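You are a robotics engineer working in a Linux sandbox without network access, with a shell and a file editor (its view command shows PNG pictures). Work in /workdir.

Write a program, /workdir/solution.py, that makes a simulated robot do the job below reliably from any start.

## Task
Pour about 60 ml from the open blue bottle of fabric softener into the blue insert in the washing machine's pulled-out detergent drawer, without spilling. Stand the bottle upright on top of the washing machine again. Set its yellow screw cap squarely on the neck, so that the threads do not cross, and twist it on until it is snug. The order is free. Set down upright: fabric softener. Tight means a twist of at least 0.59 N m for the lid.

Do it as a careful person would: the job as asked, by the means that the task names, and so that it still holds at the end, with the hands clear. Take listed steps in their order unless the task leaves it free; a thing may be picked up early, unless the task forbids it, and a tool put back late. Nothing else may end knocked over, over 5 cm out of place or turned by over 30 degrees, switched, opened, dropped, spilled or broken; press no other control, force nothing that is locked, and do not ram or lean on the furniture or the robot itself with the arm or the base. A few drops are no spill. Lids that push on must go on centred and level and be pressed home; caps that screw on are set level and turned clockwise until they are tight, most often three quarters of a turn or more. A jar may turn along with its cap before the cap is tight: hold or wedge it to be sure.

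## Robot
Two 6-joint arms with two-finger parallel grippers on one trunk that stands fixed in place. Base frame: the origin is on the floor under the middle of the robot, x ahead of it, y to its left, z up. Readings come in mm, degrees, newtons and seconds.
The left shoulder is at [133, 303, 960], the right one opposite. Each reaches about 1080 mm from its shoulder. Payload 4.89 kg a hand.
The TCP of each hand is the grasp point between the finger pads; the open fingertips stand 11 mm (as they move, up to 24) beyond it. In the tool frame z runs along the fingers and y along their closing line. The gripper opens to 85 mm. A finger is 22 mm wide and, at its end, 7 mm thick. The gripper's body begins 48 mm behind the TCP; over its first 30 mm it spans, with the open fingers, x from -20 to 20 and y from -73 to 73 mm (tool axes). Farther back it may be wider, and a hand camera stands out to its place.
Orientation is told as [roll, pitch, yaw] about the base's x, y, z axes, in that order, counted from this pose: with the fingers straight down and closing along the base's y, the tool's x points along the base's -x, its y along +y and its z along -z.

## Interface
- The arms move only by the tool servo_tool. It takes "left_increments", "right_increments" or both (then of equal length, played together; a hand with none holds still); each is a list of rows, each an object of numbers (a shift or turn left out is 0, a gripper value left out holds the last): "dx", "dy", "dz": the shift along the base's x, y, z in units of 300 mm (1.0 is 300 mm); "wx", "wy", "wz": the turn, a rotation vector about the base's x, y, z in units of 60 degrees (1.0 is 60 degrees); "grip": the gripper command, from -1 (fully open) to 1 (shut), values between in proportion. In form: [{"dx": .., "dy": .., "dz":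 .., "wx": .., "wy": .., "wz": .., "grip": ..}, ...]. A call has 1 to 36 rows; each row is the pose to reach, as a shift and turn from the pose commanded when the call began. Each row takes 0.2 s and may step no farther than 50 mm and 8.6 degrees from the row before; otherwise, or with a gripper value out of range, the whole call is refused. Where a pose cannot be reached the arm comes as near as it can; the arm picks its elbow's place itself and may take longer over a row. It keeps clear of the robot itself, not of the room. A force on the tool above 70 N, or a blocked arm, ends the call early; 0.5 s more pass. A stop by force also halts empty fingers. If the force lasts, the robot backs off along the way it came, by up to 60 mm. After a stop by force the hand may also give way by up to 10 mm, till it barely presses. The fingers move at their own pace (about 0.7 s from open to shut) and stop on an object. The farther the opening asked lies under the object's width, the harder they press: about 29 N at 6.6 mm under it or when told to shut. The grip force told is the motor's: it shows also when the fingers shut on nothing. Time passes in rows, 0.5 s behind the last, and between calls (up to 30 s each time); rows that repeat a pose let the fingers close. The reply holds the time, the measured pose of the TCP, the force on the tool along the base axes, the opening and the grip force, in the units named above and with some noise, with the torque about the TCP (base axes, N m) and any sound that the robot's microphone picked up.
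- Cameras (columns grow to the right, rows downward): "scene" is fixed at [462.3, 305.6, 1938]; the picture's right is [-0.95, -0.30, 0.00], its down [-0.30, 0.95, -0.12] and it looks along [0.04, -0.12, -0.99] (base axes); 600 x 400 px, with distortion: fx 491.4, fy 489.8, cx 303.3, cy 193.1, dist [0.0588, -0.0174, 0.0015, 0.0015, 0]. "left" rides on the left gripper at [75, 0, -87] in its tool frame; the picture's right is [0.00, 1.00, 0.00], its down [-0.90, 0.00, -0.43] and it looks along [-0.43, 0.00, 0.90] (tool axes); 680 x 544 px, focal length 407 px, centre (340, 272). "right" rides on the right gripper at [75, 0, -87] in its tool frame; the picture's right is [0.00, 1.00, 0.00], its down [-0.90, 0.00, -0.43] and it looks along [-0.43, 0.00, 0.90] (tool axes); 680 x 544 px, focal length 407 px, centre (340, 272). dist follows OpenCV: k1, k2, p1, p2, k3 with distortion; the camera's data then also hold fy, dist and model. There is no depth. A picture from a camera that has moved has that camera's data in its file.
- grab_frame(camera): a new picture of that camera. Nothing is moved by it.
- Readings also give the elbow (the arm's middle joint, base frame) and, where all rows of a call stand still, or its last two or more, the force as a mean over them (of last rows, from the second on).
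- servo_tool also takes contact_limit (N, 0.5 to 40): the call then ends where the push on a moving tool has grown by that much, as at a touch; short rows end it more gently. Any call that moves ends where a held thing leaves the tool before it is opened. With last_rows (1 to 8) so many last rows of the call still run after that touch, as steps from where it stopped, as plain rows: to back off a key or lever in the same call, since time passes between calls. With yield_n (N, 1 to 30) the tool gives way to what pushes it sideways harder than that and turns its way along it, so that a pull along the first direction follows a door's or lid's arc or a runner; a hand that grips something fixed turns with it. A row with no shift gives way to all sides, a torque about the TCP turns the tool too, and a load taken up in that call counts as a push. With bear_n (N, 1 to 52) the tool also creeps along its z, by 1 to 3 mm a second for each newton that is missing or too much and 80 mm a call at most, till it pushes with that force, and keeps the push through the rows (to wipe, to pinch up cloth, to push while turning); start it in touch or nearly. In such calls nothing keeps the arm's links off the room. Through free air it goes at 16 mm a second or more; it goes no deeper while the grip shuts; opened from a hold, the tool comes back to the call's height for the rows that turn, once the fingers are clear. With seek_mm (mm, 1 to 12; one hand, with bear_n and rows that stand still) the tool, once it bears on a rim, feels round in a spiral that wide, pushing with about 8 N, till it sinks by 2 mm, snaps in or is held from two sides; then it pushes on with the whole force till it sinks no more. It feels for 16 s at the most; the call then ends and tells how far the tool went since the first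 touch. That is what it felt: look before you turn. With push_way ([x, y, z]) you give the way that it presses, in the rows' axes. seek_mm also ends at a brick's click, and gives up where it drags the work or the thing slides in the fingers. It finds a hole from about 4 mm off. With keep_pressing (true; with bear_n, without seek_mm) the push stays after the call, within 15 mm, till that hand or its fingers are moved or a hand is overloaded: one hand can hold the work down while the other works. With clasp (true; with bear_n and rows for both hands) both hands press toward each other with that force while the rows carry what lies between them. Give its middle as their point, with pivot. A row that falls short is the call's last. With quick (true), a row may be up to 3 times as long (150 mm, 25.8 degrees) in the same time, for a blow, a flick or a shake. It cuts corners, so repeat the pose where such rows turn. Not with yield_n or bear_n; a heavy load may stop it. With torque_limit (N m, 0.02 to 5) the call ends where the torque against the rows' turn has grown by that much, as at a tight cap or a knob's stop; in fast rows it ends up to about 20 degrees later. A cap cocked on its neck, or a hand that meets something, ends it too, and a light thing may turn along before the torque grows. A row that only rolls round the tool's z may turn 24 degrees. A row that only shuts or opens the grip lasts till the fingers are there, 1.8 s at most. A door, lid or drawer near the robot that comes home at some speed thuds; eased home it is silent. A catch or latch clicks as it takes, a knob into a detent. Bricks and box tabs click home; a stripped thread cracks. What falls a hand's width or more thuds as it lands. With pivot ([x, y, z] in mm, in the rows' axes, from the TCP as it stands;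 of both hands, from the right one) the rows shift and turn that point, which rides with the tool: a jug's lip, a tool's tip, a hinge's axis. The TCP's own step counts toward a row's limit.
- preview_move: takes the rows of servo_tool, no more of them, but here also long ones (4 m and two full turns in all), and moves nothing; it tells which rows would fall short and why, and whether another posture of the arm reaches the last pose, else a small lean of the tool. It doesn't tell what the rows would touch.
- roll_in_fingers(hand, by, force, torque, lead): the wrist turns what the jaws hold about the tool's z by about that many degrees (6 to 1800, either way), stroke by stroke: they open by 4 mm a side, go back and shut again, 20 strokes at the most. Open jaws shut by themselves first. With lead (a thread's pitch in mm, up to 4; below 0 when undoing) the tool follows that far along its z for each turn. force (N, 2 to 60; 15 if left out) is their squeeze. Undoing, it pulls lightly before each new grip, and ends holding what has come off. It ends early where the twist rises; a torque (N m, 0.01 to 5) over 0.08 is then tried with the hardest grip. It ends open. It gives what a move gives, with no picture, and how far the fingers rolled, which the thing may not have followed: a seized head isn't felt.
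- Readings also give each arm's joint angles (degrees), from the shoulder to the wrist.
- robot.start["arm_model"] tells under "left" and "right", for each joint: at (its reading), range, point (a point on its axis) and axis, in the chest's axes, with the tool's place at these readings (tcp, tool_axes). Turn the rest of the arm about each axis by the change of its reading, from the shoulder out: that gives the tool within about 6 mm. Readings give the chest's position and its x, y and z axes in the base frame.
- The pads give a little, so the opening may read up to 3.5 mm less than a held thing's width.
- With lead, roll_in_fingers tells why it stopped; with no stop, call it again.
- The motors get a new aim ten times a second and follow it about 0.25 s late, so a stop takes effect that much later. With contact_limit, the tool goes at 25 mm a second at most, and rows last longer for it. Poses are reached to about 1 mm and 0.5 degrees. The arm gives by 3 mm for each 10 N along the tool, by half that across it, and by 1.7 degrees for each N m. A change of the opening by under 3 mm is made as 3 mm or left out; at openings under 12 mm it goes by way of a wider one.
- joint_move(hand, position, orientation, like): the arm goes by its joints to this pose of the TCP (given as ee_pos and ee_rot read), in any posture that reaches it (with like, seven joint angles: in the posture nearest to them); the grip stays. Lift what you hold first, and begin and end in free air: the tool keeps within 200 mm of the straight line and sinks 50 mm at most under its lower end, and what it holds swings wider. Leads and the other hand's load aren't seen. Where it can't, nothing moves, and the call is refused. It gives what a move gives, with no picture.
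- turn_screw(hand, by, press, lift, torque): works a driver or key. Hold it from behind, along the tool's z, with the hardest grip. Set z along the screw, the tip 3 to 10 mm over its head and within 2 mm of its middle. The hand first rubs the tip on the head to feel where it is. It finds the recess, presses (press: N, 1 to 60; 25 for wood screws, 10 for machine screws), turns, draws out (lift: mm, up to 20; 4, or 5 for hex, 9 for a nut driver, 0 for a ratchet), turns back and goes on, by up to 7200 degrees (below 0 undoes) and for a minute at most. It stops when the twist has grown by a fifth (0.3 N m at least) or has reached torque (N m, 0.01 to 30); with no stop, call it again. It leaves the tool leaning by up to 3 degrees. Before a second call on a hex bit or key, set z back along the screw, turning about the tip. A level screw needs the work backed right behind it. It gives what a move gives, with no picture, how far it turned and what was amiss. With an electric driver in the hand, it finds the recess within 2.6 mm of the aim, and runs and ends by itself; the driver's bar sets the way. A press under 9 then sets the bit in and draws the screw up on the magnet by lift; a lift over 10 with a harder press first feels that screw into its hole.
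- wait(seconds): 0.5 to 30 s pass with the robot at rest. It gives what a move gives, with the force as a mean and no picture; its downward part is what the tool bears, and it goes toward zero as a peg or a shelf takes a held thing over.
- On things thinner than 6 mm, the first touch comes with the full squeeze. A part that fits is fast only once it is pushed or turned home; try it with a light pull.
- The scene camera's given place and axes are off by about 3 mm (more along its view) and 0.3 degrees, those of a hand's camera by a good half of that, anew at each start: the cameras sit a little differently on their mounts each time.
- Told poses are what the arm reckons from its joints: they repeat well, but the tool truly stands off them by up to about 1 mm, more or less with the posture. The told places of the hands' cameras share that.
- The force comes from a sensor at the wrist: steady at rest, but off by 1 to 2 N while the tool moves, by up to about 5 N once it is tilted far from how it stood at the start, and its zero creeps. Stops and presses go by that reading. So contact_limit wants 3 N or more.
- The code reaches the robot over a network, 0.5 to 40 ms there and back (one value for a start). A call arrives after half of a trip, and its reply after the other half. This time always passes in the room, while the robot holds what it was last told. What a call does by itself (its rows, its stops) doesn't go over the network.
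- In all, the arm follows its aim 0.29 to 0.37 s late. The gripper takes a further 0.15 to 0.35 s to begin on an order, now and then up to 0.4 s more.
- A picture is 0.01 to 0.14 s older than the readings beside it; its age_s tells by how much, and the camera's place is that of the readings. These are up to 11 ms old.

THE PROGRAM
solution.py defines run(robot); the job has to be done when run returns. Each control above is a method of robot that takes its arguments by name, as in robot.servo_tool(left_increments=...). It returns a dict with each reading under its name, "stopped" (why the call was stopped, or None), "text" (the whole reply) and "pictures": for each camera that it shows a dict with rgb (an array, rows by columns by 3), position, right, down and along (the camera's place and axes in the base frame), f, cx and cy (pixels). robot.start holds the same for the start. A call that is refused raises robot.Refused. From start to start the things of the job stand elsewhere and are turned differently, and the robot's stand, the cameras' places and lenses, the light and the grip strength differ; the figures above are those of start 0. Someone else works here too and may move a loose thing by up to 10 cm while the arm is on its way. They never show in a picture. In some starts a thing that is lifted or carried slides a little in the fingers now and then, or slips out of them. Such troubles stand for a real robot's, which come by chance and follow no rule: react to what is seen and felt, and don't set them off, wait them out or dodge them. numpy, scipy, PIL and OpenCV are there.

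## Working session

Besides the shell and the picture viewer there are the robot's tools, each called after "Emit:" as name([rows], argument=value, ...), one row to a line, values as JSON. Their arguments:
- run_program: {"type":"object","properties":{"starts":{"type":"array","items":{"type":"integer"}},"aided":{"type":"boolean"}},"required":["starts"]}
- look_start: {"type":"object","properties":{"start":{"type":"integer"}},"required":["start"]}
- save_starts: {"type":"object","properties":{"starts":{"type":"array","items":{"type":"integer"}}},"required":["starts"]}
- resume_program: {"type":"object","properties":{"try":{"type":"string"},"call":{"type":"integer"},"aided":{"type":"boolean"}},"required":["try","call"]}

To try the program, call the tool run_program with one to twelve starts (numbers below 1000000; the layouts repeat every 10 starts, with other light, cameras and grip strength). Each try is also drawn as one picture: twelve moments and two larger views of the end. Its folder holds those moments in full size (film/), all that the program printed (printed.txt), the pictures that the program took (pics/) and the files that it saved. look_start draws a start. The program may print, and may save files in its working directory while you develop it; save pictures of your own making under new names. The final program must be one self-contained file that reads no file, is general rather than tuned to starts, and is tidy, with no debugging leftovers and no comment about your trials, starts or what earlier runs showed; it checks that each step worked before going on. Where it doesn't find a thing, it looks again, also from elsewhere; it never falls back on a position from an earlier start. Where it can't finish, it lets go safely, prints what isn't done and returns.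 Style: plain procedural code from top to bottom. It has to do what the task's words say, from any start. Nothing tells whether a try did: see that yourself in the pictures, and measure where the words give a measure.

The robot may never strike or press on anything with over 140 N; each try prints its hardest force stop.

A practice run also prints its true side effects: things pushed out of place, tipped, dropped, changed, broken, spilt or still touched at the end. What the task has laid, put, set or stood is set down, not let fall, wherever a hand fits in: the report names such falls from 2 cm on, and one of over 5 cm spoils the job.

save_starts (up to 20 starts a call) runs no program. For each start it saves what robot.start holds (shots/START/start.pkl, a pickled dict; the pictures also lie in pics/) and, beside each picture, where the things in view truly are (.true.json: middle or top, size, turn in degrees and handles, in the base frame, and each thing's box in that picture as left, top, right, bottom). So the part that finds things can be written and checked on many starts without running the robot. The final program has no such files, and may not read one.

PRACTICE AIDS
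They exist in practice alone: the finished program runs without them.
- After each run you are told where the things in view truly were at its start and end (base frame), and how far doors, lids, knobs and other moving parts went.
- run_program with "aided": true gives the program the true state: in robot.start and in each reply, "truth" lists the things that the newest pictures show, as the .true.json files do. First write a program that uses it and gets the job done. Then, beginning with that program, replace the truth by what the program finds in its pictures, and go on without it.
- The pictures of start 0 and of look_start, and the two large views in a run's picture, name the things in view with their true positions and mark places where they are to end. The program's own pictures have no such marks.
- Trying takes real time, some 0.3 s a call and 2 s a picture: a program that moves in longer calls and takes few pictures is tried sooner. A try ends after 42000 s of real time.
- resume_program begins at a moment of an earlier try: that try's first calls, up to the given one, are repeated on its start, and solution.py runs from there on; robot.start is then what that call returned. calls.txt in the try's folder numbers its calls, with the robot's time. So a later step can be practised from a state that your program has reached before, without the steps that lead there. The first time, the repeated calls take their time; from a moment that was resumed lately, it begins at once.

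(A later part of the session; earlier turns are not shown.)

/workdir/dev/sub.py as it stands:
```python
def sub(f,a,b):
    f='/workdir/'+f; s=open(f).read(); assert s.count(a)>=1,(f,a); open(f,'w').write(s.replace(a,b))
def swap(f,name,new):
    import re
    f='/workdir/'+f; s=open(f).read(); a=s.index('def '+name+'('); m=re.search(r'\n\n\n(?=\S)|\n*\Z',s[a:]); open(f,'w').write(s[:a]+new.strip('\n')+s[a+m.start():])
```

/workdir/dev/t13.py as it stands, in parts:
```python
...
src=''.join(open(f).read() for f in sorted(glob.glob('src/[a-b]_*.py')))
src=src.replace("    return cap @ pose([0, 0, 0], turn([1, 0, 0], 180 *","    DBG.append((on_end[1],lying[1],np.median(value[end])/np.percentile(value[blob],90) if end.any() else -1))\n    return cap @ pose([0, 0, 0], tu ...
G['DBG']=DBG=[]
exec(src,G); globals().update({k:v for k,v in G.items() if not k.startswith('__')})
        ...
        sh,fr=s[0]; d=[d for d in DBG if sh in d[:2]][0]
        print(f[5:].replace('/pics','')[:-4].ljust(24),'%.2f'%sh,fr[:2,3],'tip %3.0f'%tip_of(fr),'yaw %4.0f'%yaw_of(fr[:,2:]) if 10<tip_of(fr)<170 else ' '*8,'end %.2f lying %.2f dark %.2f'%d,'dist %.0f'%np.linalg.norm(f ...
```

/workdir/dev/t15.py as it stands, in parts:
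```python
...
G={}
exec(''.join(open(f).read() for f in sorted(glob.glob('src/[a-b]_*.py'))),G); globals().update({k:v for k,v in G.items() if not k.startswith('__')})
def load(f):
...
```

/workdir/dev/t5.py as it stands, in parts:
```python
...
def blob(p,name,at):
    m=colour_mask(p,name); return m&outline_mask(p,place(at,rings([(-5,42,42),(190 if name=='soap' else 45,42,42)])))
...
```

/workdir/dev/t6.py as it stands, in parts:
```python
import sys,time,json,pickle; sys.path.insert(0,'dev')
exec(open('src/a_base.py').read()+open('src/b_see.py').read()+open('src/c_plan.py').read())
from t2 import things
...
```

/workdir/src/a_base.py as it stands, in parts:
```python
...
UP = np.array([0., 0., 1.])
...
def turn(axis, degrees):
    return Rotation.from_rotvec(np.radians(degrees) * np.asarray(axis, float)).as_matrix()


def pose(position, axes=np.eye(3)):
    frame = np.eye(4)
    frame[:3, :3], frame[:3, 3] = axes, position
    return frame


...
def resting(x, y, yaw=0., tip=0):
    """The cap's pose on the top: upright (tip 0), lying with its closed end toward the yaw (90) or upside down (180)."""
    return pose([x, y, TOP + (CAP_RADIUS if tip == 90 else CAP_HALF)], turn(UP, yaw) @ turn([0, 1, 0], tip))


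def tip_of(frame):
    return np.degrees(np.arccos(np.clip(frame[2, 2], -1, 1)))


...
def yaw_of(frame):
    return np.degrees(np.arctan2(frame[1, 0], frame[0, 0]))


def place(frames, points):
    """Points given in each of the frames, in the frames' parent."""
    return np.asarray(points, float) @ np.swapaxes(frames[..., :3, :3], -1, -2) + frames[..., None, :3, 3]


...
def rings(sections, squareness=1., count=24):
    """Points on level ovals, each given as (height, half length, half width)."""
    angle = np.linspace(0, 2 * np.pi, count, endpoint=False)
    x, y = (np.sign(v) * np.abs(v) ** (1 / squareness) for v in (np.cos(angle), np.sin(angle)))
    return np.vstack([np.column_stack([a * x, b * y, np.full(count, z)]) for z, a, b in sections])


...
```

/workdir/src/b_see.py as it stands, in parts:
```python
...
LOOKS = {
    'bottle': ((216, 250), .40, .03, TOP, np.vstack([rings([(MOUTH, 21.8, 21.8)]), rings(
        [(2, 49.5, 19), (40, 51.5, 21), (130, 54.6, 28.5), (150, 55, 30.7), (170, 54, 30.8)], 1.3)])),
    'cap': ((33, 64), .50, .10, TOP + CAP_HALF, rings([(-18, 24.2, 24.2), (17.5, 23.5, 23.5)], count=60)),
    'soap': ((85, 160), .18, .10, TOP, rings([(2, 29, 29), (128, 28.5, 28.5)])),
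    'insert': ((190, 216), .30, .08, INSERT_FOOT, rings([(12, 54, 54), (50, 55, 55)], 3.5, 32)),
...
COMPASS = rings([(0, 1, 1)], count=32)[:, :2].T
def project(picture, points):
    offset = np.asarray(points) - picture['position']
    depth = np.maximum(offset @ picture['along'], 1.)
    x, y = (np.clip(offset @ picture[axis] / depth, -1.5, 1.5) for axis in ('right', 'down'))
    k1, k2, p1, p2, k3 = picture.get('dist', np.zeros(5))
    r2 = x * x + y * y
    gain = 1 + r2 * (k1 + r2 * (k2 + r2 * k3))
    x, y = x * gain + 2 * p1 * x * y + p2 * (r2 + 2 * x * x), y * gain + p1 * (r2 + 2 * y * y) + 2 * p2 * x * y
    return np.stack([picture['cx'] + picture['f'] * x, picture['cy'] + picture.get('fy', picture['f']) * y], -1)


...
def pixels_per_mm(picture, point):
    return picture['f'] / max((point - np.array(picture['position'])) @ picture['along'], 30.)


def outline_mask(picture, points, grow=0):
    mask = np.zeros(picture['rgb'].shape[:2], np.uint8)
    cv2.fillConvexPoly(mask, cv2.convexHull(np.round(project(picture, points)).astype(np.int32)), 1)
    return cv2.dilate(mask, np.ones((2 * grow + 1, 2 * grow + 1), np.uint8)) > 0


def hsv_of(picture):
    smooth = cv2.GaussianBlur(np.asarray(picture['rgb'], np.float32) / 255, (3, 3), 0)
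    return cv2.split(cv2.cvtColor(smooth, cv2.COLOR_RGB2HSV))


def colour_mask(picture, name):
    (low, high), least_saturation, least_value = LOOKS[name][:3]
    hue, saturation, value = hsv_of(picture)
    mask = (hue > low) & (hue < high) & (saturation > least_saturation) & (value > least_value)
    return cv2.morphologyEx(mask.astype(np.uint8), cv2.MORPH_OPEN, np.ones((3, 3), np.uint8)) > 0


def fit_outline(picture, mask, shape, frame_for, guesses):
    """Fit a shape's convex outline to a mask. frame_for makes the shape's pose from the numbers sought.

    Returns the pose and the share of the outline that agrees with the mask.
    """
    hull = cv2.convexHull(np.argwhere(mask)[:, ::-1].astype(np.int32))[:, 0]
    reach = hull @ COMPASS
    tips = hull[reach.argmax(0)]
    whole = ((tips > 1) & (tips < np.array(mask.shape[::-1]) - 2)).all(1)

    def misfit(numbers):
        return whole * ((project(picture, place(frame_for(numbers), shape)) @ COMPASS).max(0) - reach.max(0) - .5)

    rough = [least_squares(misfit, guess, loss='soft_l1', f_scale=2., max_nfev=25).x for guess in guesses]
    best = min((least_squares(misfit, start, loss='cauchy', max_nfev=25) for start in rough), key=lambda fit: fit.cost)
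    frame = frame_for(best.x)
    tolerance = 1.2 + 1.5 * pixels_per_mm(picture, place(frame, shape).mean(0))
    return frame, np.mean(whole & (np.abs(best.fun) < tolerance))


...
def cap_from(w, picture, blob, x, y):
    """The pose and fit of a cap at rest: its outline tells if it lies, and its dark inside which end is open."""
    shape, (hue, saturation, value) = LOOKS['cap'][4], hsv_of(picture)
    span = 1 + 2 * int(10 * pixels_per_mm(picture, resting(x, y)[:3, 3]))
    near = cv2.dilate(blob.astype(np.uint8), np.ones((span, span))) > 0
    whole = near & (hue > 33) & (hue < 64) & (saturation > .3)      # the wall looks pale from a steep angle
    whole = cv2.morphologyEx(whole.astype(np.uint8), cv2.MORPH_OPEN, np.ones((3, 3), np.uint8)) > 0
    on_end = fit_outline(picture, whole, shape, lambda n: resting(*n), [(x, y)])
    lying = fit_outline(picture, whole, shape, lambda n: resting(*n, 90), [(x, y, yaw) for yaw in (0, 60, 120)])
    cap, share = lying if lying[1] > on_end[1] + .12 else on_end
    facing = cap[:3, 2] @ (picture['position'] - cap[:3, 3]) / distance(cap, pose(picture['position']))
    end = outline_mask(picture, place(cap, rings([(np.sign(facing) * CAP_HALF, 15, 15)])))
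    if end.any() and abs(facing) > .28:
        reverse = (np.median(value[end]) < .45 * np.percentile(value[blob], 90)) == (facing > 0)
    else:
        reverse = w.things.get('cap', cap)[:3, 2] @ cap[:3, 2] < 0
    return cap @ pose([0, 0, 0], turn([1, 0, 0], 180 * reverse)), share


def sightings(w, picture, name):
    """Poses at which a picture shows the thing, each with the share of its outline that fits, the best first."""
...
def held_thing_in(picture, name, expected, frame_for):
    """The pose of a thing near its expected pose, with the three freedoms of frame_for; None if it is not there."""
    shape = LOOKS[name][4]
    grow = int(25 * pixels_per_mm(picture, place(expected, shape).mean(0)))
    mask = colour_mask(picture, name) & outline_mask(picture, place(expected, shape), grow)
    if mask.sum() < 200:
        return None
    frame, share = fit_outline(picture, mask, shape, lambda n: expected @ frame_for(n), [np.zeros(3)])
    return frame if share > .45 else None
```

View /workdir/dev/a.png

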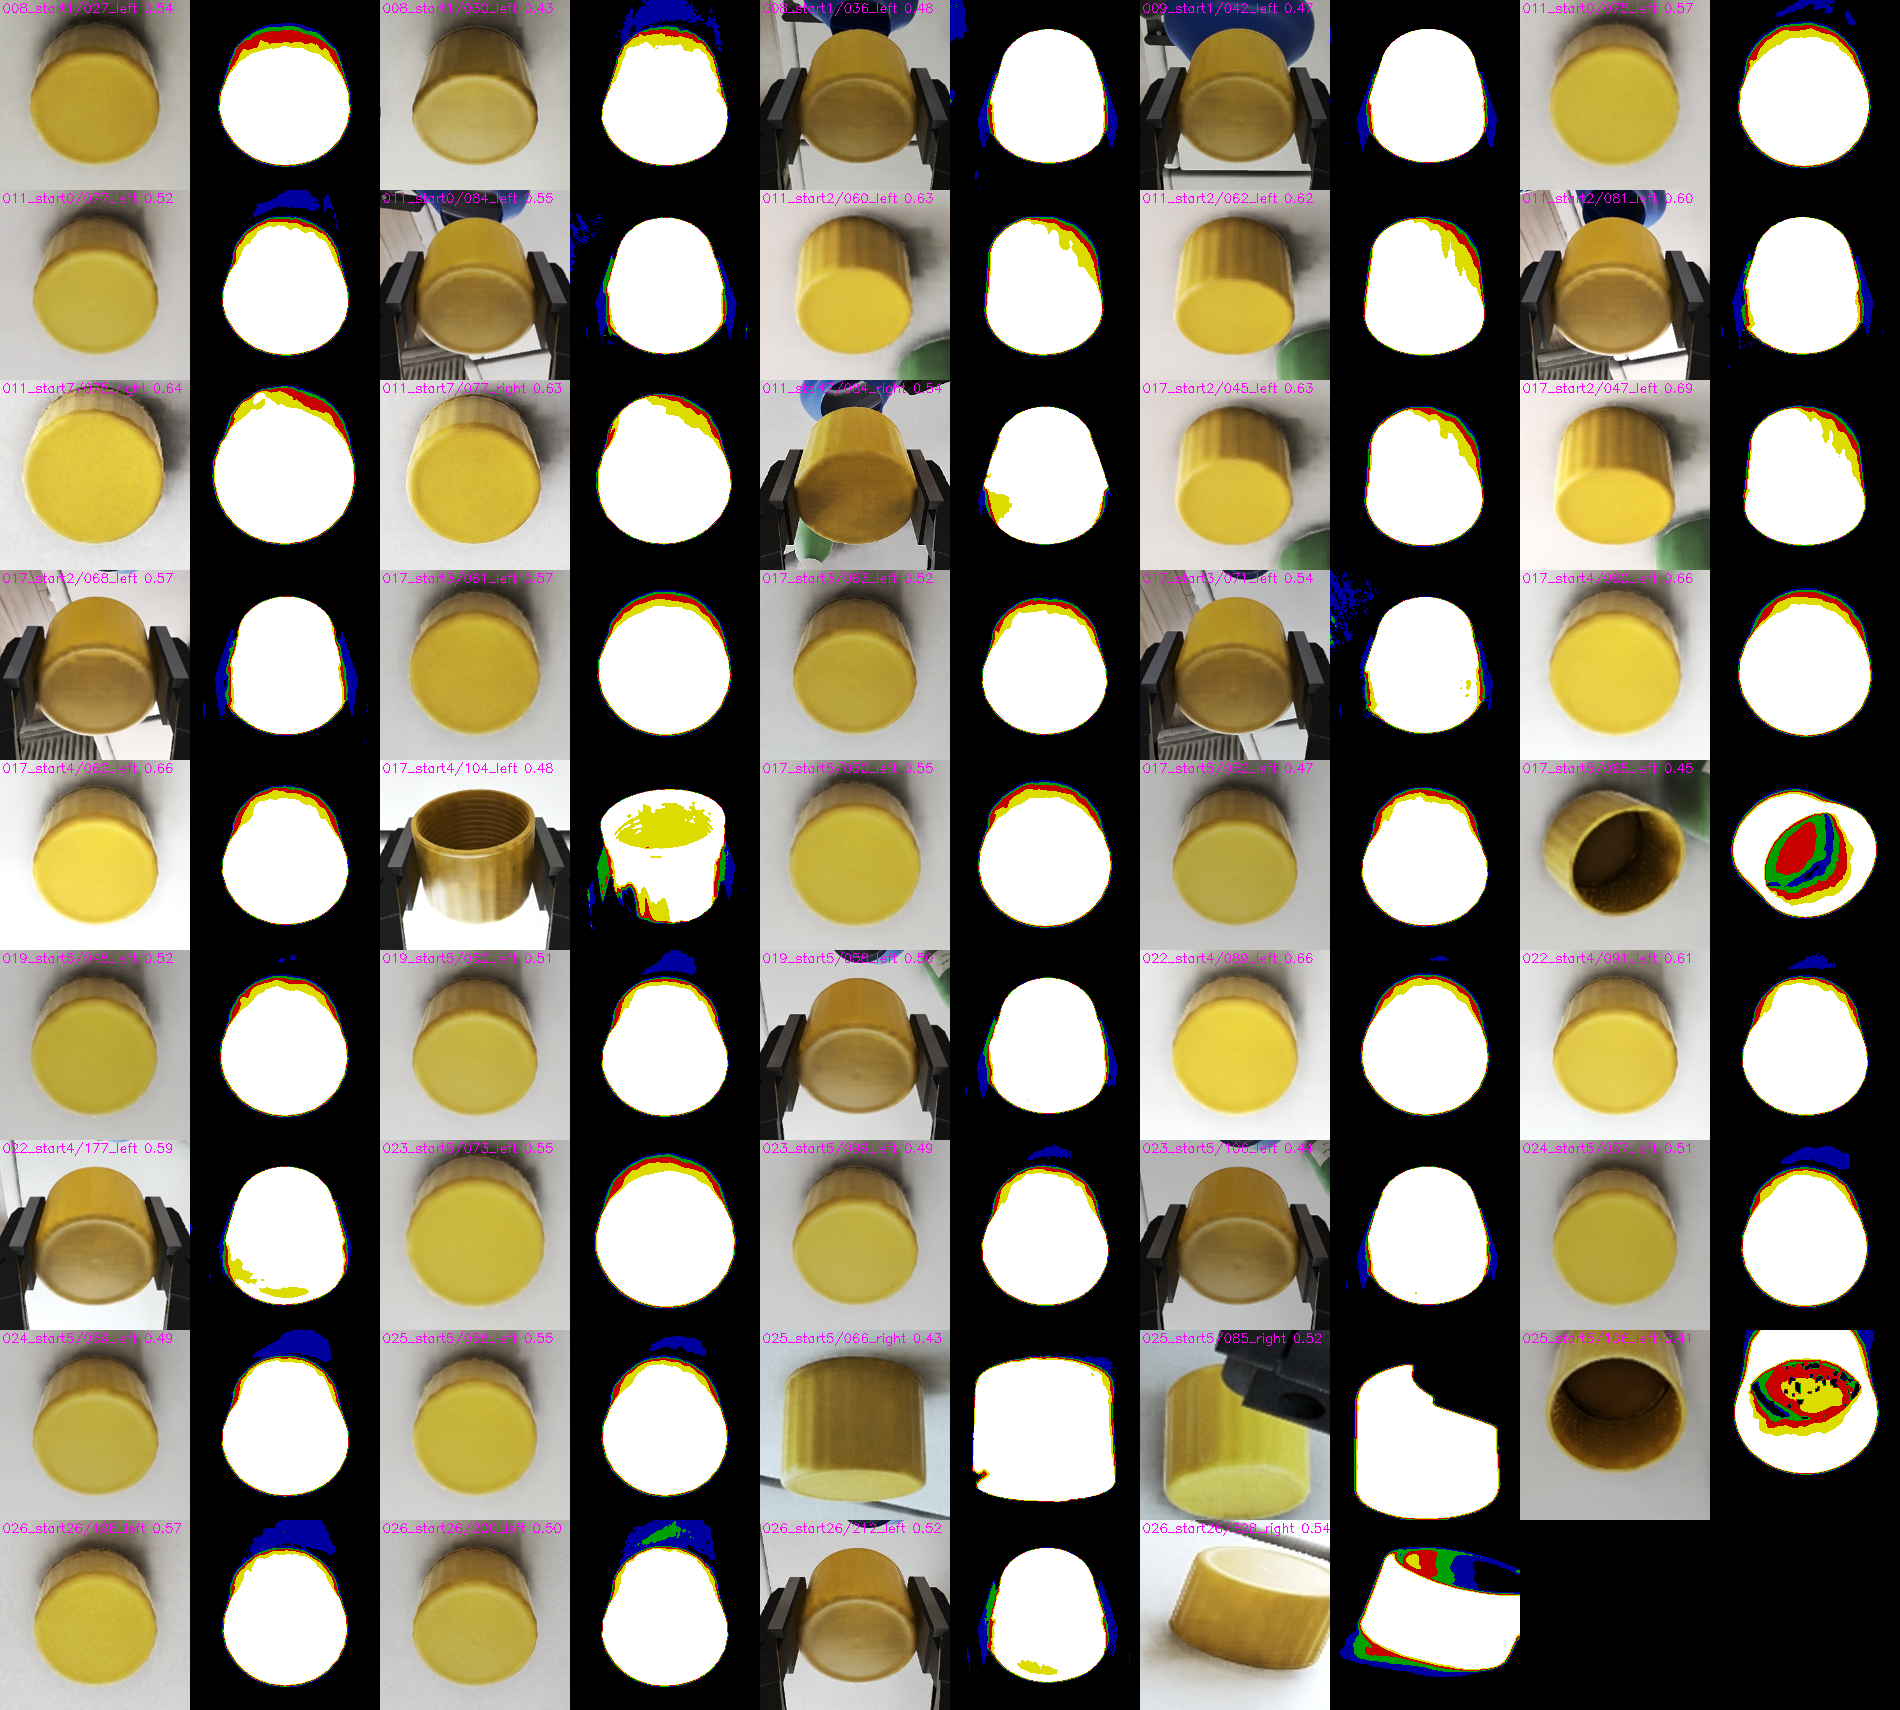

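```bash
cd /workdir; python - <<'E'
import sys; sys.path.insert(0,'dev')
from sub import *
sub('src/b_see.py','''def fit_outline(''','''def vivid_part(picture, blob, share):
    """The yellow pixels in and beside a blob whose colour is at least this share as strong as the blob's.

    That takes in the cap's wall where it looks pale, but not its tinted shadow or its reflection on the fingers.
    """
    hue, saturation, value = hsv_of(picture)
    span = 1 + 2 * int(np.sqrt(blob.sum()) / 4)
    strength = saturation * value * (hue > 30) * (hue < 66) * cv2.dilate(blob.astype(np.uint8), np.ones((span, span)))
    return without_specks(strength > share * np.percentile(strength[blob], 90))


def fit_outline(''')
sub('src/b_see.py','''    mask = (hue > low) & (hue < high) & (saturation > least_saturation) & (value > least_value)
    return cv2.morphologyEx(mask.astype(np.uint8), cv2.MORPH_OPEN, np.ones((3, 3), np.uint8)) > 0
''','''    return without_specks((hue > low) & (hue < high) & (saturation > least_saturation) & (value > least_value))
''')
sub('src/b_see.py','''def colour_mask(''','''def without_specks(mask):
    return cv2.morphologyEx(mask.astype(np.uint8), cv2.MORPH_OPEN, np.ones((3, 3), np.uint8)) > 0


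def colour_mask(''')
sub('src/b_see.py','''    shape, (hue, saturation, value) = LOOKS['cap'][4], hsv_of(picture)
    span = 1 + 2 * int(10 * pixels_per_mm(picture, resting(x, y)[:3, 3]))
    near = cv2.dilate(blob.astype(np.uint8), np.ones((span, span))) > 0
    whole = near & (hue > 33) & (hue < 64) & (saturation > .3)      # the wall looks pale from a steep angle
    whole = cv2.morphologyEx(whole.astype(np.uint8), cv2.MORPH_OPEN, np.ones((3, 3), np.uint8)) > 0
''','''    shape, value, whole = LOOKS['cap'][4], hsv_of(picture)[2], vivid_part(picture, blob, .32)
    if not whole.any():
        return resting(x, y), 0.
''')
sub('src/b_see.py','''    if mask.sum() < 200:
        return None
''','''    if name == 'cap' and mask.any():
        mask = vivid_part(picture, mask, .45)
    if mask.sum() < 200:
        return None
''')
E
cat > dev/t16.py <<'E'
import sys,glob,json,numpy as np,cv2
from PIL import Image
G={}
src=''.join(open(f).read() for f in sorted(glob.glob('src/[a-b]_*.py')))
src=src.replace("    return cap @ pose([0, 0, 0], turn([1, 0, 0], 180 *","    DBG.append((on_end[1],lying[1],np.median(value[end])/np.percentile(value[blob],90) if end.any() else -1))\n    return cap @ pose([0, 0, 0], turn([1, 0, 0], 180 *").replace("    return frame if share > .45","    DBG.append(share)\n    return frame if share > .45")
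G['DBG']=DBG=[]
exec(src,G); globals().update({k:v for k,v in G.items() if not k.startswith('__')})
np.set_printoptions(precision=1,suppress=True,linewidth=200)
def load(f):
    p=json.load(open(f[:-4]+'.json')); p['rgb']=np.array(Image.open(f).convert('RGB')); return p
C=np.array([[0,1,0],[-.9036,0,-.4284],[-.4284,0,.9036]]).T
for pat in sys.argv[1:]:
  for f in sorted(glob.glob(pat)):
    p=load(f); m=colour_mask(p,'cap'); n=f[5:].replace('/pics','')[:-4].ljust(24)
    if m.sum()<2500: continue
    DBG.clear()
    if m[330:450,300:380].mean()>.7 and m.sum()>22000:
        R=np.array([p['right'],p['down'],p['along']]).T@C.T; tool=pose(np.array(p['position'])-R@[75,0,-87],R)
        c=held_thing_in(p,'cap',tool@pose([0,0,10],turn([0,1,0],180)),pose)
        print(n,'HELD %.2f'%DBG[0],None if c is None else (np.linalg.inv(tool)@c)[:3,3]); continue
    s=sightings(SimpleNamespace(machine=None,things={}),p,'cap')
    if s:
        sh,fr=s[0]; d=[d for d in DBG if sh in d[:2]][0]
        print(n,'%.2f'%sh,fr[:2,3],'tip %3.0f'%tip_of(fr),'yaw %4.0f'%yaw_of(fr[:,2:]) if 10<tip_of(fr)<170 else ' '*8,'end %.2f lying %.2f dark %.2f'%d,'dist %.0f'%np.linalg.norm(fr[:3,3]-p['position']))
    else: print(n,'none',m.sum())
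E
python dev/t16.py 'runs/026_start26/pics/[1-3]*t.png' 'runs/011*/pics/*t.png' 'runs/017*[235]/pics/*t.png' 'runs/02[235]*/pics/*t.png' 2>&1 | cut -c1-120
```

```text
026_start26/198_left     0.84 [848.6 218.6] tip   0          end 0.84 lying 0.56 dark 0.99 dist 236
026_start26/200_left     0.75 [848.8 218.3] tip   0          end 0.75 lying 0.62 dark 0.99 dist 172
026_start26/203_left     0.81 [848.4 218.5] tip   0          end 0.81 lying 0.62 dark 0.99 dist 235
026_start26/205_left     0.75 [848.6 218.5] tip   0          end 0.75 lying 0.59 dark 0.99 dist 171
026_start26/210_left     none 17009
026_start26/212_left     HELD 1.00 [-1.6  1.4  7.7]
026_start26/216_left     HELD 1.00 [-1.4  1.4  7.6]
026_start26/219_left     HELD 1.00 [-1.6  1.5  7.6]
026_start26/222_left     HELD 1.00 [-1.8  1.5  7.8]
026_start26/226_left     HELD 1.00 [-1.6  1.4  7.6]
026_start26/229_left     HELD 1.00 [-1.8  1.5  7.7]
026_start26/232_left     HELD 1.00 [-1.8  1.5  7.7]
026_start26/236_left     HELD 1.00 [-1.8  1.6  7.6]
026_start26/239_left     HELD 1.00 [-1.7  1.4  7.7]
026_start26/242_left     HELD 1.00 [-1.9  1.5  7.7]
026_start26/246_left     HELD 1.00 [-1.8  1.6  7.6]
026_start26/249_left     HELD 1.00 [-1.9  1.6  7.7]
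026_start26/262_right    1.00 [853.8 219.3] tip   0          end 1.00 lying 0.91 dark 1.20 dist 411
026_start26/263_left     0.75 [849.9 220.7] tip   0          end 0.75 lying 0.62 dark 0.99 dist 235
026_start26/265_left     0.84 [850.4 220.7] tip   0          end 0.84 lying 0.66 dark 0.99 dist 237
026_start26/268_left     0.75 [850.2 220.3] tip   0          end 0.75 lying 0.62 dark 0.99 dist 176
026_start26/277_left     0.84 [852.6 191.2] tip   0          end 0.84 lying 0.62 dark 0.99 dist 241
026_start26/295_left     0.84 [853.1 190.9] tip   0          end 0.84 lying 0.62 dark 0.99 dist 234
026_start26/297_left     0.78 [853.3 191.3] tip   0          end 0.78 lying 0.62 dark 0.99 dist 172
026_start26/300_left     0.88 [853.1 190.9] tip   0          end 0.88 lying 0.62 dark 0.99 dist 241
026_start26/302_left     0.78 [853.3 188.7] tip   0          end 0.78 lying 0.62 dark 0.99 dist 171
026_start26/305_left     0.88 [852.8 190.8] tip   0          end 0.88 lying 0.66 dark 0.99 dist 241
026_start26/307_left     0.88 [852.8 190.8] tip   0          end 0.88 lying 0.66 dark 0.99 dist 241
026_start26/309_left     1.00 [852.4 190.1] tip   0          end 1.00 lying 0.62 dark 0.99 dist 237
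026_start26/311_left     0.88 [853.  191.1] tip   0          end 0.88 lying 0.62 dark 0.99 dist 237
026_start26/313_left     0.88 [852.9 189. ] tip   0          end 0.88 lying 0.62 dark 0.99 dist 237
026_start26/315_left     1.00 [852.2 189.8] tip   0          end 1.00 lying 0.66 dark 0.99 dist 237
026_start26/317_left     0.88 [853.  190.9] tip   0          end 0.88 lying 0.62 dark 0.99 dist 236
026_start26/319_left     1.00 [852.3 189.6] tip   0          end 1.00 lying 0.62 dark 0.99 dist 236
026_start26/321_left     1.00 [852.3 190.1] tip   0          end 1.00 lying 0.62 dark 0.99 dist 236
026_start26/323_left     1.00 [852.5 190.2] tip   0          end 1.00 lying 0.66 dark 0.99 dist 237
026_start26/328_right    0.72 [855.  186.9] tip   0          end 0.72 lying 0.59 dark 1.27 dist 402
026_start26/329_left     1.00 [851.9 189.9] tip   0          end 1.00 lying 0.59 dark 0.99 dist 236
026_start26/331_left     0.91 [852.4 190.7] tip   0          end 0.91 lying 0.66 dark 0.99 dist 236
026_start26/349_left     0.88 [853.2 190.9] tip   0          end 0.88 lying 0.59 dark 0.99 dist 234
026_start26/351_left     0.88 [853. 191.] tip   0          end 0.88 lying 0.62 dark 0.99 dist 235
026_start26/353_left     1.00 [852.3 190.1] tip   0          end 1.00 lying 0.62 dark 0.99 dist 237
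026_start26/355_left     0.78 [852.9 188.8] tip   0          end 0.78 lying 0.62 dark 0.99 dist 170
026_start26/358_left     1.00 [852.2 189.7] tip   0          end 1.00 lying 0.62 dark 0.99 dist 241
026_start26/360_left     0.78 [853.1 189. ] tip   0          end 0.78 lying 0.62 dark 0.99 dist 171
026_start26/363_left     0.84 [852.8 188.6] tip   0          end 0.84 lying 0.62 dark 0.99 dist 241
026_start26/365_left     0.84 [852.5 188.9] tip   0          end 0.84 lying 0.62 dark 0.99 dist 241
026_start26/367_left     0.91 [853.2 190.6] tip   0          end 0.91 lying 0.62 dark 0.99 dist 237
026_start26/369_left     0.88 [852.8 190.6] tip   0          end 0.88 lying 0.62 dark 0.99 dist 171
026_start26/372_left     0.88 [852.6 191. ] tip   0          end 0.88 lying 0.66 dark 0.99 dist 241
026_start26/374_left     0.75 [853.2 188.6] tip   0          end 0.75 lying 0.59 dark 0.99 dist 170
026_start26/380_right    0.72 [854.7 187.2] tip   0          end 0.72 lying 0.66 dark 1.26 dist 402
026_start26/381_left     0.91 [852.3 190.9] tip   0          end 0.91 lying 0.66 dark 0.99 dist 234
026_start26/383_left     0.88 [852.5 190.8] tip   0          end 0.88 lying 0.66 dark 0.99 dist 236
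026_start26/386_left     0.78 [852.1 189.8] tip   0          end 0.78 lying 0.62 dark 0.99 dist 175
026_start26/394_left     1.00 [852.  189.4] tip   0          end 1.00 lying 0.62 dark 0.99 dist 241
011_start0/075_left      1.00 [800.  221.5] tip   0          end 1.00 lying 0.53 dark 0.99 dist 235
011_start0/077_left      1.00 [799.7 221.2] tip   0          end 1.00 lying 0.69 dark 0.99 dist 170
011_start0/084_left      HELD 1.00 [-0.3  0.9 10.9]
011_start2/060_left      1.00 [798.8 216.5] tip   0          end 1.00 lying 0.81 dark 0.99 dist 233
011_start2/062_left      0.94 [798.6 216.2] tip   0          end 0.94 lying 0.47 dark 0.99 dist 168
011_start2/072_left      1.00 [818.8 206.6] tip   0          end 1.00 lying 0.44 dark 0.99 dist 234
011_start2/074_left      1.00 [818.7 206.3] tip   0          end 1.00 lying 0.56 dark 0.99 dist 170
011_start2/081_left      HELD 0.94 [-0.3 -1.2 12.6]
011_start2/088_left      HELD 0.94 [-0.3 -1.1 12.5]
011_start2/095_left      HELD 0.94 [-0.2 -1.1 12.5]
011_start7/075_right     1.00 [ 723.3 -196. ] tip   0          end 1.00 lying 0.69 dark 0.99 dist 235
011_start7/077_right     0.97 [ 722.7 -196.4] tip   0          end 0.97 lying 0.69 dark 0.99 dist 169
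011_start7/084_right     HELD 0.97 [5.3 1.4 6.9]
011_start7/091_right     HELD 0.97 [5.3 1.5 6.9]
017_start2/045_left      1.00 [798.9 216.5] tip   0          end 1.00 lying 0.81 dark 0.99 dist 233
017_start2/047_left      0.94 [798.5 216.2] tip   0          end 0.94 lying 0.50 dark 0.99 dist 167
017_start2/058_left      1.00 [819.6 205.3] tip   0          end 1.00 lying 0.53 dark 0.99 dist 234
017_start2/060_left      1.00 [819.5 205.4] tip   0          end 1.00 lying 0.56 dark 0.99 dist 171
017_start2/065_left      none 17245
017_start2/068_left      HELD 0.97 [-2.6 -1.  12.8]
017_start2/072_left      HELD 0.97 [-2.3 -1.  12.5]
017_start2/075_left      HELD 0.94 [-2.5 -1.  12.7]
017_start2/091_left      none 6379
017_start3/061_left      1.00 [848.7 216.8] tip   0          end 1.00 lying 0.44 dark 0.99 dist 234
017_start3/063_left      0.94 [847.1 216.8] tip   0          end 0.94 lying 0.59 dark 0.99 dist 170
017_start3/068_left      none 19593
017_start3/071_left      HELD 0.97 [-1.3 -4.  13.3]
017_start3/075_left      HELD 0.97 [-1.2 -3.9 13.3]
017_start3/078_left      HELD 1.00 [-1.3 -4.  13.5]
017_start3/096_left      none 6479
017_start5/050_left      1.00 [801.5 218.3] tip   0          end 1.00 lying 0.56 dark 0.99 dist 236
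017_start5/052_left      1.00 [801.5 218.8] tip   0          end 1.00 lying 0.69 dark 0.99 dist 170
017_start5/057_left      none 15105
017_start5/065_left      0.94 [699.5 350.7] tip 180          end 0.94 lying 0.78 dark 0.23 dist 341
017_start5/068_left      0.94 [699.5 350.6] tip 180          end 0.94 lying 0.75 dark 0.23 dist 341
022_start4/089_left      1.00 [850.4 220.8] tip   0          end 1.00 lying 0.53 dark 0.99 dist 235
022_start4/091_left      1.00 [849.7 220.3] tip   0          end 1.00 lying 0.69 dark 0.99 dist 169
022_start4/101_left      1.00 [819.4 259. ] tip   0          end 1.00 lying 0.44 dark 0.99 dist 229
022_start4/103_left      1.00 [818.6 260.1] tip   0          end 1.00 lying 0.47 dark 0.99 dist 235
022_start4/121_left      1.00 [819.3 259.5] tip   0          end 1.00 lying 0.69 dark 0.99 dist 235
022_start4/123_left      1.00 [818.4 259.6] tip   0          end 1.00 lying 0.66 dark 0.99 dist 170
022_start4/134_left      0.91 [815.7 278.9] tip   0          end 0.91 lying 0.59 dark 0.99 dist 232
022_start4/136_left      1.00 [814.4 278.5] tip   0          end 1.00 lying 0.81 dark 0.99 dist 237
022_start4/140_left      0.81 [814.6 278.9] tip   0          end 0.81 lying 0.62 dark 0.99 dist 170
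022_start4/149_left      1.00 [877.2 291.1] tip   0          end 1.00 lying 0.50 dark 1.00 dist 235
022_start4/168_left      0.84 [879.7 291. ] tip   0          end 0.84 lying 0.53 dark 1.00 dist 236
022_start4/170_left      0.72 [879.7 290.9] tip   0          end 0.72 lying 0.56 dark 0.99 dist 171
022_start4/175_left      none 16135
022_start4/177_left      HELD 0.97 [-1.5  0.3  8.5]
022_start4/182_left      none 23502
022_start4/205_left      none 6787
023_start5/073_left      1.00 [797.3 228.7] tip   0          end 1.00 lying 0.56 dark 0.99 dist 235
023_start5/096_left      1.00 [797.1 228.5] tip   0          end 1.00 lying 0.56 dark 0.99 dist 235
023_start5/099_left      1.00 [796.9 228.5] tip   0          end 1.00 lying 0.66 dark 1.00 dist 170
023_start5/103_left      none 14489
023_start5/106_left      HELD 1.00 [-0.5 -1.  10.5]
023_start5/110_left      HELD 1.00 [-0.5 -0.9 10.6]
023_start5/126_left      none 6525
025_start5/058_left      1.00 [801.1 218.3] tip   0          end 1.00 lying 0.56 dark 0.99 dist 235
025_start5/066_right     1.00 [796.3 216.9] tip   0          end 1.00 lying 0.62 dark 1.16 dist 166
025_start5/081_left      1.00 [712.4 205.8] tip  90 yaw  120 end 0.56 lying 1.00 dark 1.02 dist 234
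025_start5/085_right     0.84 [712.3 206.9] tip  90 yaw  -59 end 0.53 lying 0.84 dark 0.98 dist 243
025_start5/086_left      1.00 [712.5 205.9] tip  90 yaw  120 end 0.56 lying 1.00 dark 1.01 dist 234
025_start5/088_left      1.00 [712.6 205.7] tip  90 yaw  121 end 0.50 lying 1.00 dark 1.03 dist 233
025_start5/093_right     1.00 [711.8 204.6] tip  90 yaw  122 end 0.56 lying 1.00 dark 0.81 dist 169
025_start5/106_left      0.81 [478.1 201.6] tip 180          end 0.81 lying 0.69 dark 0.31 dist 242
025_start5/112_right     0.62 [475.4 206.3] tip  90 yaw   68 end 0.47 lying 0.62 dark 0.21 dist 165
025_start5/129_left      1.00 [470.5 362.3] tip  90 yaw    2 end 0.38 lying 1.00 dark 0.28 dist 234
025_start5/132_left      1.00 [470.4 362.2] tip  90 yaw    1 end 0.53 lying 1.00 dark 0.25 dist 171
025_start5/144_left      0.97 [477.  360.9] tip  90 yaw -149 end 0.53 lying 0.97 dark 0.71 dist 235
025_start5/151_right     0.91 [476.7 364.1] tip  90 yaw -148 end 0.34 lying 0.91 dark 0.57 dist 170
025_start5/162_left      1.00 [474.3 361.7] tip   0          end 1.00 lying 0.53 dark 1.00 dist 235
025_start5/164_left      1.00 [474.3 361.8] tip   0          end 1.00 lying 0.62 dark 1.00 dist 235
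025_start5/170_right     0.94 [467.3 363.4] tip   0          end 0.94 lying 0.69 dark 3.37 dist 163
025_start5/174_left      1.00 [474.8 362. ] tip   0          end 1.00 lying 0.69 dark 1.00 dist 236
025_start5/180_right     0.94 [475.1 364.8] tip   0          end 0.94 lying 0.50 dark 0.98 dist 171
025_start5/191_left      0.94 [476.1 449.9] tip  90 yaw -118 end 0.56 lying 0.94 dark 0.58 dist 237
025_start5/195_right     1.00 [472.7 448.4] tip  90 yaw -117 end 0.81 lying 1.00 dark 0.61 dist 341
025_start5/196_left      0.94 [476.  449.9] tip  90 yaw -118 end 0.53 lying 0.94 dark 0.58 dist 237
025_start5/198_left      1.00 [476.1 449. ] tip  90 yaw -119 end 0.56 lying 1.00 dark 0.58 dist 237
025_start5/202_right     0.91 [473.2 446. ] tip  90 yaw -123 end 0.66 lying 0.91 dark 0.89 dist 167
025_start5/214_left      1.00 [471.6 361.5] tip   0          end 1.00 lying 0.59 dark 0.99 dist 234
025_start5/216_left      1.00 [471.4 361.7] tip   0          end 1.00 lying 0.66 dark 1.00 dist 235
025_start5/221_right     1.00 [467.5 359.3] tip   0          end 1.00 lying 0.66 dark 1.09 dist 166
025_start5/235_left      1.00 [476.4 357.4] tip  90 yaw -177 end 0.50 lying 1.00 dark 0.79 dist 235
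025_start5/240_left      1.00 [476.4 357.3] tip  90 yaw -177 end 0.50 lying 1.00 dark 0.79 dist 236
025_start5/242_left      1.00 [475.4 356.6] tip  90 yaw -179 end 0.47 lying 1.00 dark 0.79 dist 233
025_start5/246_right     0.94 [476.3 359.4] tip  90 yaw -177 end 0.34 lying 0.94 dark 0.68 dist 170
025_start5/257_right     1.00 [477.2 364.5] tip  90 yaw -178 end 0.56 lying 1.00 dark 0.59 dist 234
025_start5/258_left      1.00 [474.8 363.3] tip  90 yaw    1 end 0.75 lying 1.00 dark 0.82 dist 427
025_start5/261_left      1.00 [476.1 362.8] tip  90 yaw -178 end 0.53 lying 1.00 dark 0.80 dist 230
025_start5/266_right     0.94 [476.2 364.9] tip  90 yaw -178 end 0.38 lying 0.94 dark 0.69 dist 169
025_start5/278_left      1.00 [474.2 360.9] tip   0          end 1.00 lying 0.59 dark 1.00 dist 235
```

```bash
cd /workdir; cat > dev/t17.py <<'E'
import sys,glob,json,numpy as np,cv2
from PIL import Image
G={}
exec(''.join(open(f).read() for f in sorted(glob.glob('src/[a-b]_*.py'))),G); globals().update({k:v for k,v in G.items() if not k.startswith('__')})
def load(f):
    p=json.load(open(f[:-4]+'.json')); p['rgb']=np.array(Image.open(f).convert('RGB')); return p
tiles=[]
for f in sys.argv[1:]:
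    p=load(f); m=colour_mask(p,'cap'); sh,fr=sightings(SimpleNamespace(machine=None,things={}),p,'cap')[0]
    pts=project(p,place(fr,LOOKS['cap'][4])); c=pts.mean(0).astype(int); r=int(np.ptp(pts,axis=0).max()*.65); K=500/(2*r)
    big=lambda i,it:cv2.warpAffine(i,np.array([[K,0,-(c[0]-r-.0)*K],[0,K,-(c[1]-r)*K]]),(500,500),flags=it)
    im=big(p['rgb'],cv2.INTER_LINEAR); v=vivid_part(p,m&outline_mask(p,place(fr,LOOKS['cap'][4]),10),.32)
    cs,_=cv2.findContours(big(v.astype(np.uint8),cv2.INTER_NEAREST),cv2.RETR_EXTERNAL,cv2.CHAIN_APPROX_NONE); cv2.drawContours(im,cs,-1,(255,0,0),1)
    cv2.polylines(im,[cv2.convexHull(((pts-c+r)*K).astype(np.int32))],True,(0,0,255),1); cv2.putText(im,f[5:]+' %.2f'%sh,(2,14),0,.5,(255,0,255),1); tiles.append(im)
while len(tiles)%3: tiles.append(0*tiles[0])
Image.fromarray(np.vstack([np.hstack(tiles[i:i+3]) for i in range(0,len(tiles),3)])).save('dev/a.png')
E
python dev/t17.py runs/026*/pics/{198_left,200_left,328_right}.png runs/022*/pics/170_left.png runs/025*/pics/{112_right,106_left}.png
```

```text
(no output)
```

View /workdir/dev/a.png

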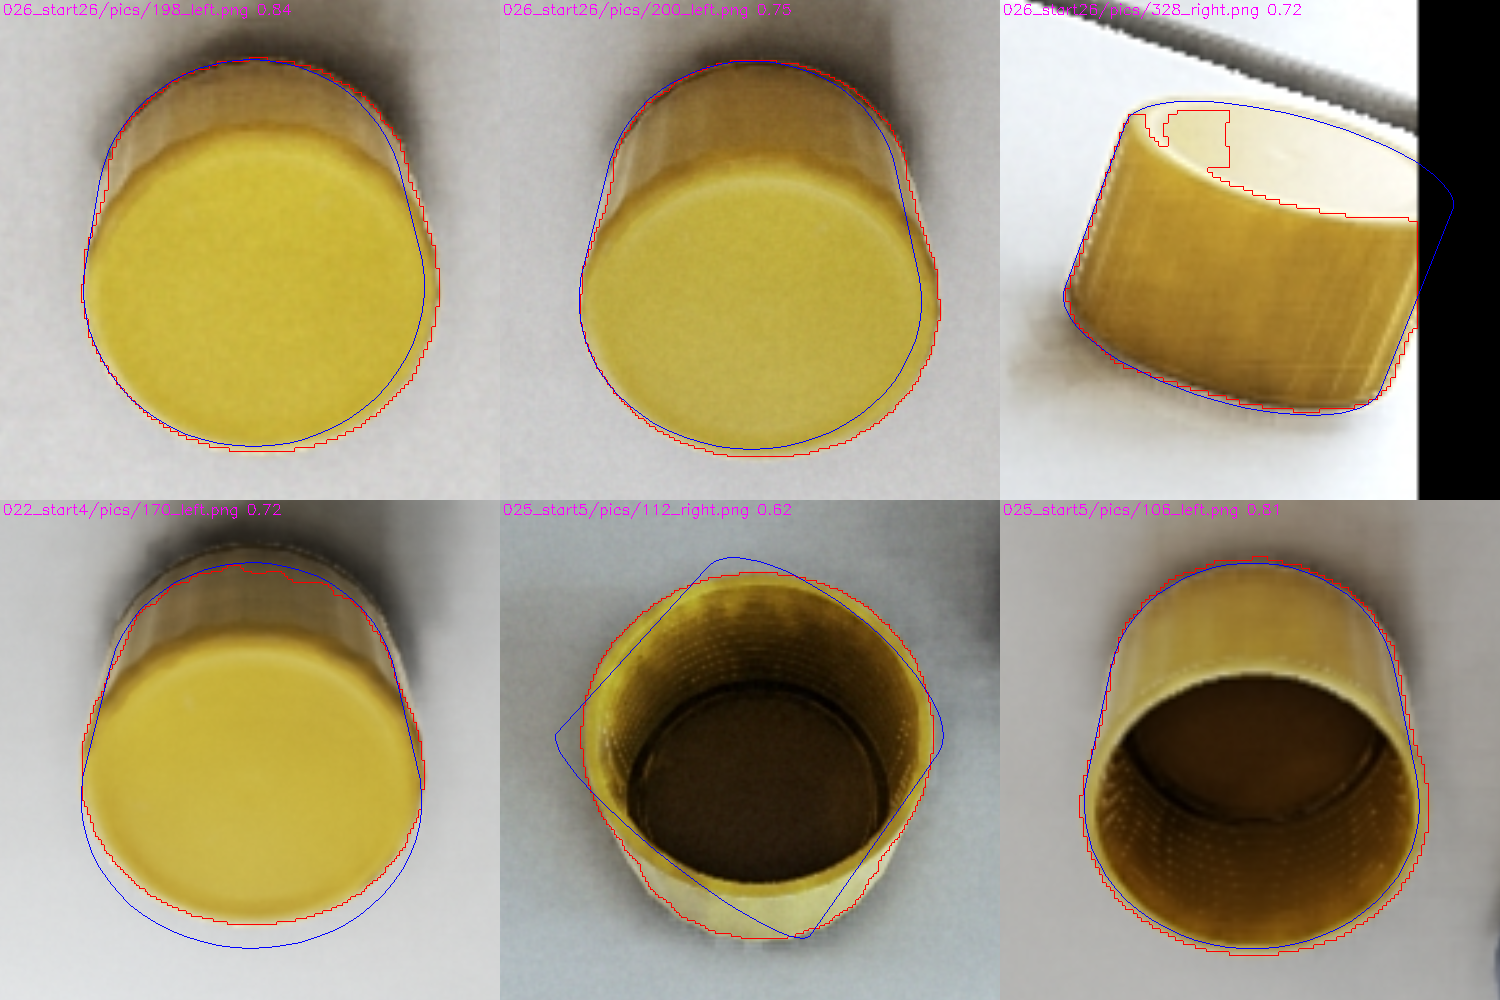

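```bash
cd /workdir; grep -h -o '"name": "lid".\{0,120\}' shots/0/pics/000_scene.true.json shots/3/pics/000_scene.true.json; python -c "
import json;print([t for t in json.load(open('shots/0/pics/000_scene.true.json')) if 'lid' in str(t)] or json.load(open('shots/0/pics/000_scene.true.json')))" | cut -c1-600; cat > dev/t18.py <<'E'
import sys,glob,json,numpy as np,cv2
from PIL import Image
G={}
exec(''.join(open(f).read() for f in sorted(glob.glob('src/[a-b]_*.py'))),G); globals().update({k:v for k,v in G.items() if not k.startswith('__')})
np.set_printoptions(precision=2,suppress=True,linewidth=200)
def load(f):
    p=json.load(open(f[:-4]+'.json')); p['rgb']=np.array(Image.open(f).convert('RGB')); return p
D=[]
for r,ns in (('026_start26','198 200 295'),('011_start0','075 077'),('011_start2','060 062 072 074'),('017_start3','061 063'),('017_start5','050 052'),('022_start4','089 091 121 123'),('023_start5','073 099'),('011_start7','075 077'),('025_start5','066 170 180 081 093 129 132 151 246')):
    for n in ns.split():
        f,=glob.glob('runs/%s/pics/%s_*.png'%(r,n)); p=load(f); sh,fr=sightings(SimpleNamespace(machine=None,things={}),p,'cap')[0]
        v=vivid_part(p,colour_mask(p,'cap')&outline_mask(p,place(fr,LOOKS['cap'][4]),10),.32)
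        if n=='093': continue
        D.append((r+f[-8:],p,fr,(np.argwhere(v)[:,::-1]@COMPASS).max(0)+.5))
R=sorted({d[0] for d in D})
def res(z):
    sh=rings([(-18,z[0],z[0]),(z[1],z[2],z[2]),(18,z[3],z[3])],count=60); dz=z[4:4+len(R)]; q=z[4+len(R):].reshape(-1,3)
    return np.r_[np.concatenate([(project(p,place(pose([*q[i,:2],dz[R.index(r)]])@pose(fr[:3,3],turn(UP,q[i,2])@fr[:3,:3]),sh))@COMPASS).max(0)-t for i,(r,p,fr,t) in enumerate(D)]),dz,q[:,2]*.01]
s=least_squares(res,np.r_[24,14,24.3,23,np.zeros(len(R)+3*len(D))],loss='soft_l1'); print(s.x[:4],dict(zip(R,s.x[4:].round(1))),np.abs(s.fun[:32*len(D)]).reshape(-1,32).max(1))
E
python dev/t18.py
```

```text
{'time_s': 0.0, 'things': [{'name': 'fabric softener', 'centre': [456.0, 386.0, 981.0], 'size': [112.0, 66.0, 263.0], 'yaw': -44.0, 'tilt': 0, 'foot_top_z': [850.0, 1113.0], 'box': [271, 265, 317, 326]}, {'name': 'detergent insert', 'centre': [467.0, 19.0, 766.0], 'size': [110.0, 110.0, 50.0], 'yaw': -173.0, 'tilt': 0, 'foot_top_z': [741.0, 791.0], 'box': [312, 113, 363, 164]}, {'name': 'washing machine top', 'top': [640.0, 310.0, 850.0], 'size': [360.0, 520.0], 'yaw': -90.0}, {'name': 'gall soap bottle cap', 'centre': [727.0, 410.0, 1019.0], 'size': [35.0, 35.0, 20.0], 'yaw': -90.0, 'tilt': 0
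[24.61 15.07 24.81 23.35] {'011_start0left.png': np.float64(-1.2), '011_start2left.png': np.float64(-3.5), '011_start7ight.png': np.float64(1.0), '017_start3left.png': np.float64(-4.9), '017_start5left.png': np.float64(-1.1), '022_start4left.png': np.float64(-4.2), '023_start5left.png': np.float64(-0.8), '025_start5ight.png': np.float64(-1.3), '025_start5left.png': np.float64(1.5), '026_start26left.png': np.float64(3.8)} [0.67 1.24 0.64 1.43 2.47 2.66 3.72 2.06 3.38 1.6  2.22 1.53 2.31 0.69 1.45 2.51 2.28 1.29 1.27 2.36 1.98 3.1  7.81 4.66 1.43 0.71 0.95 2.74 3.01]
```

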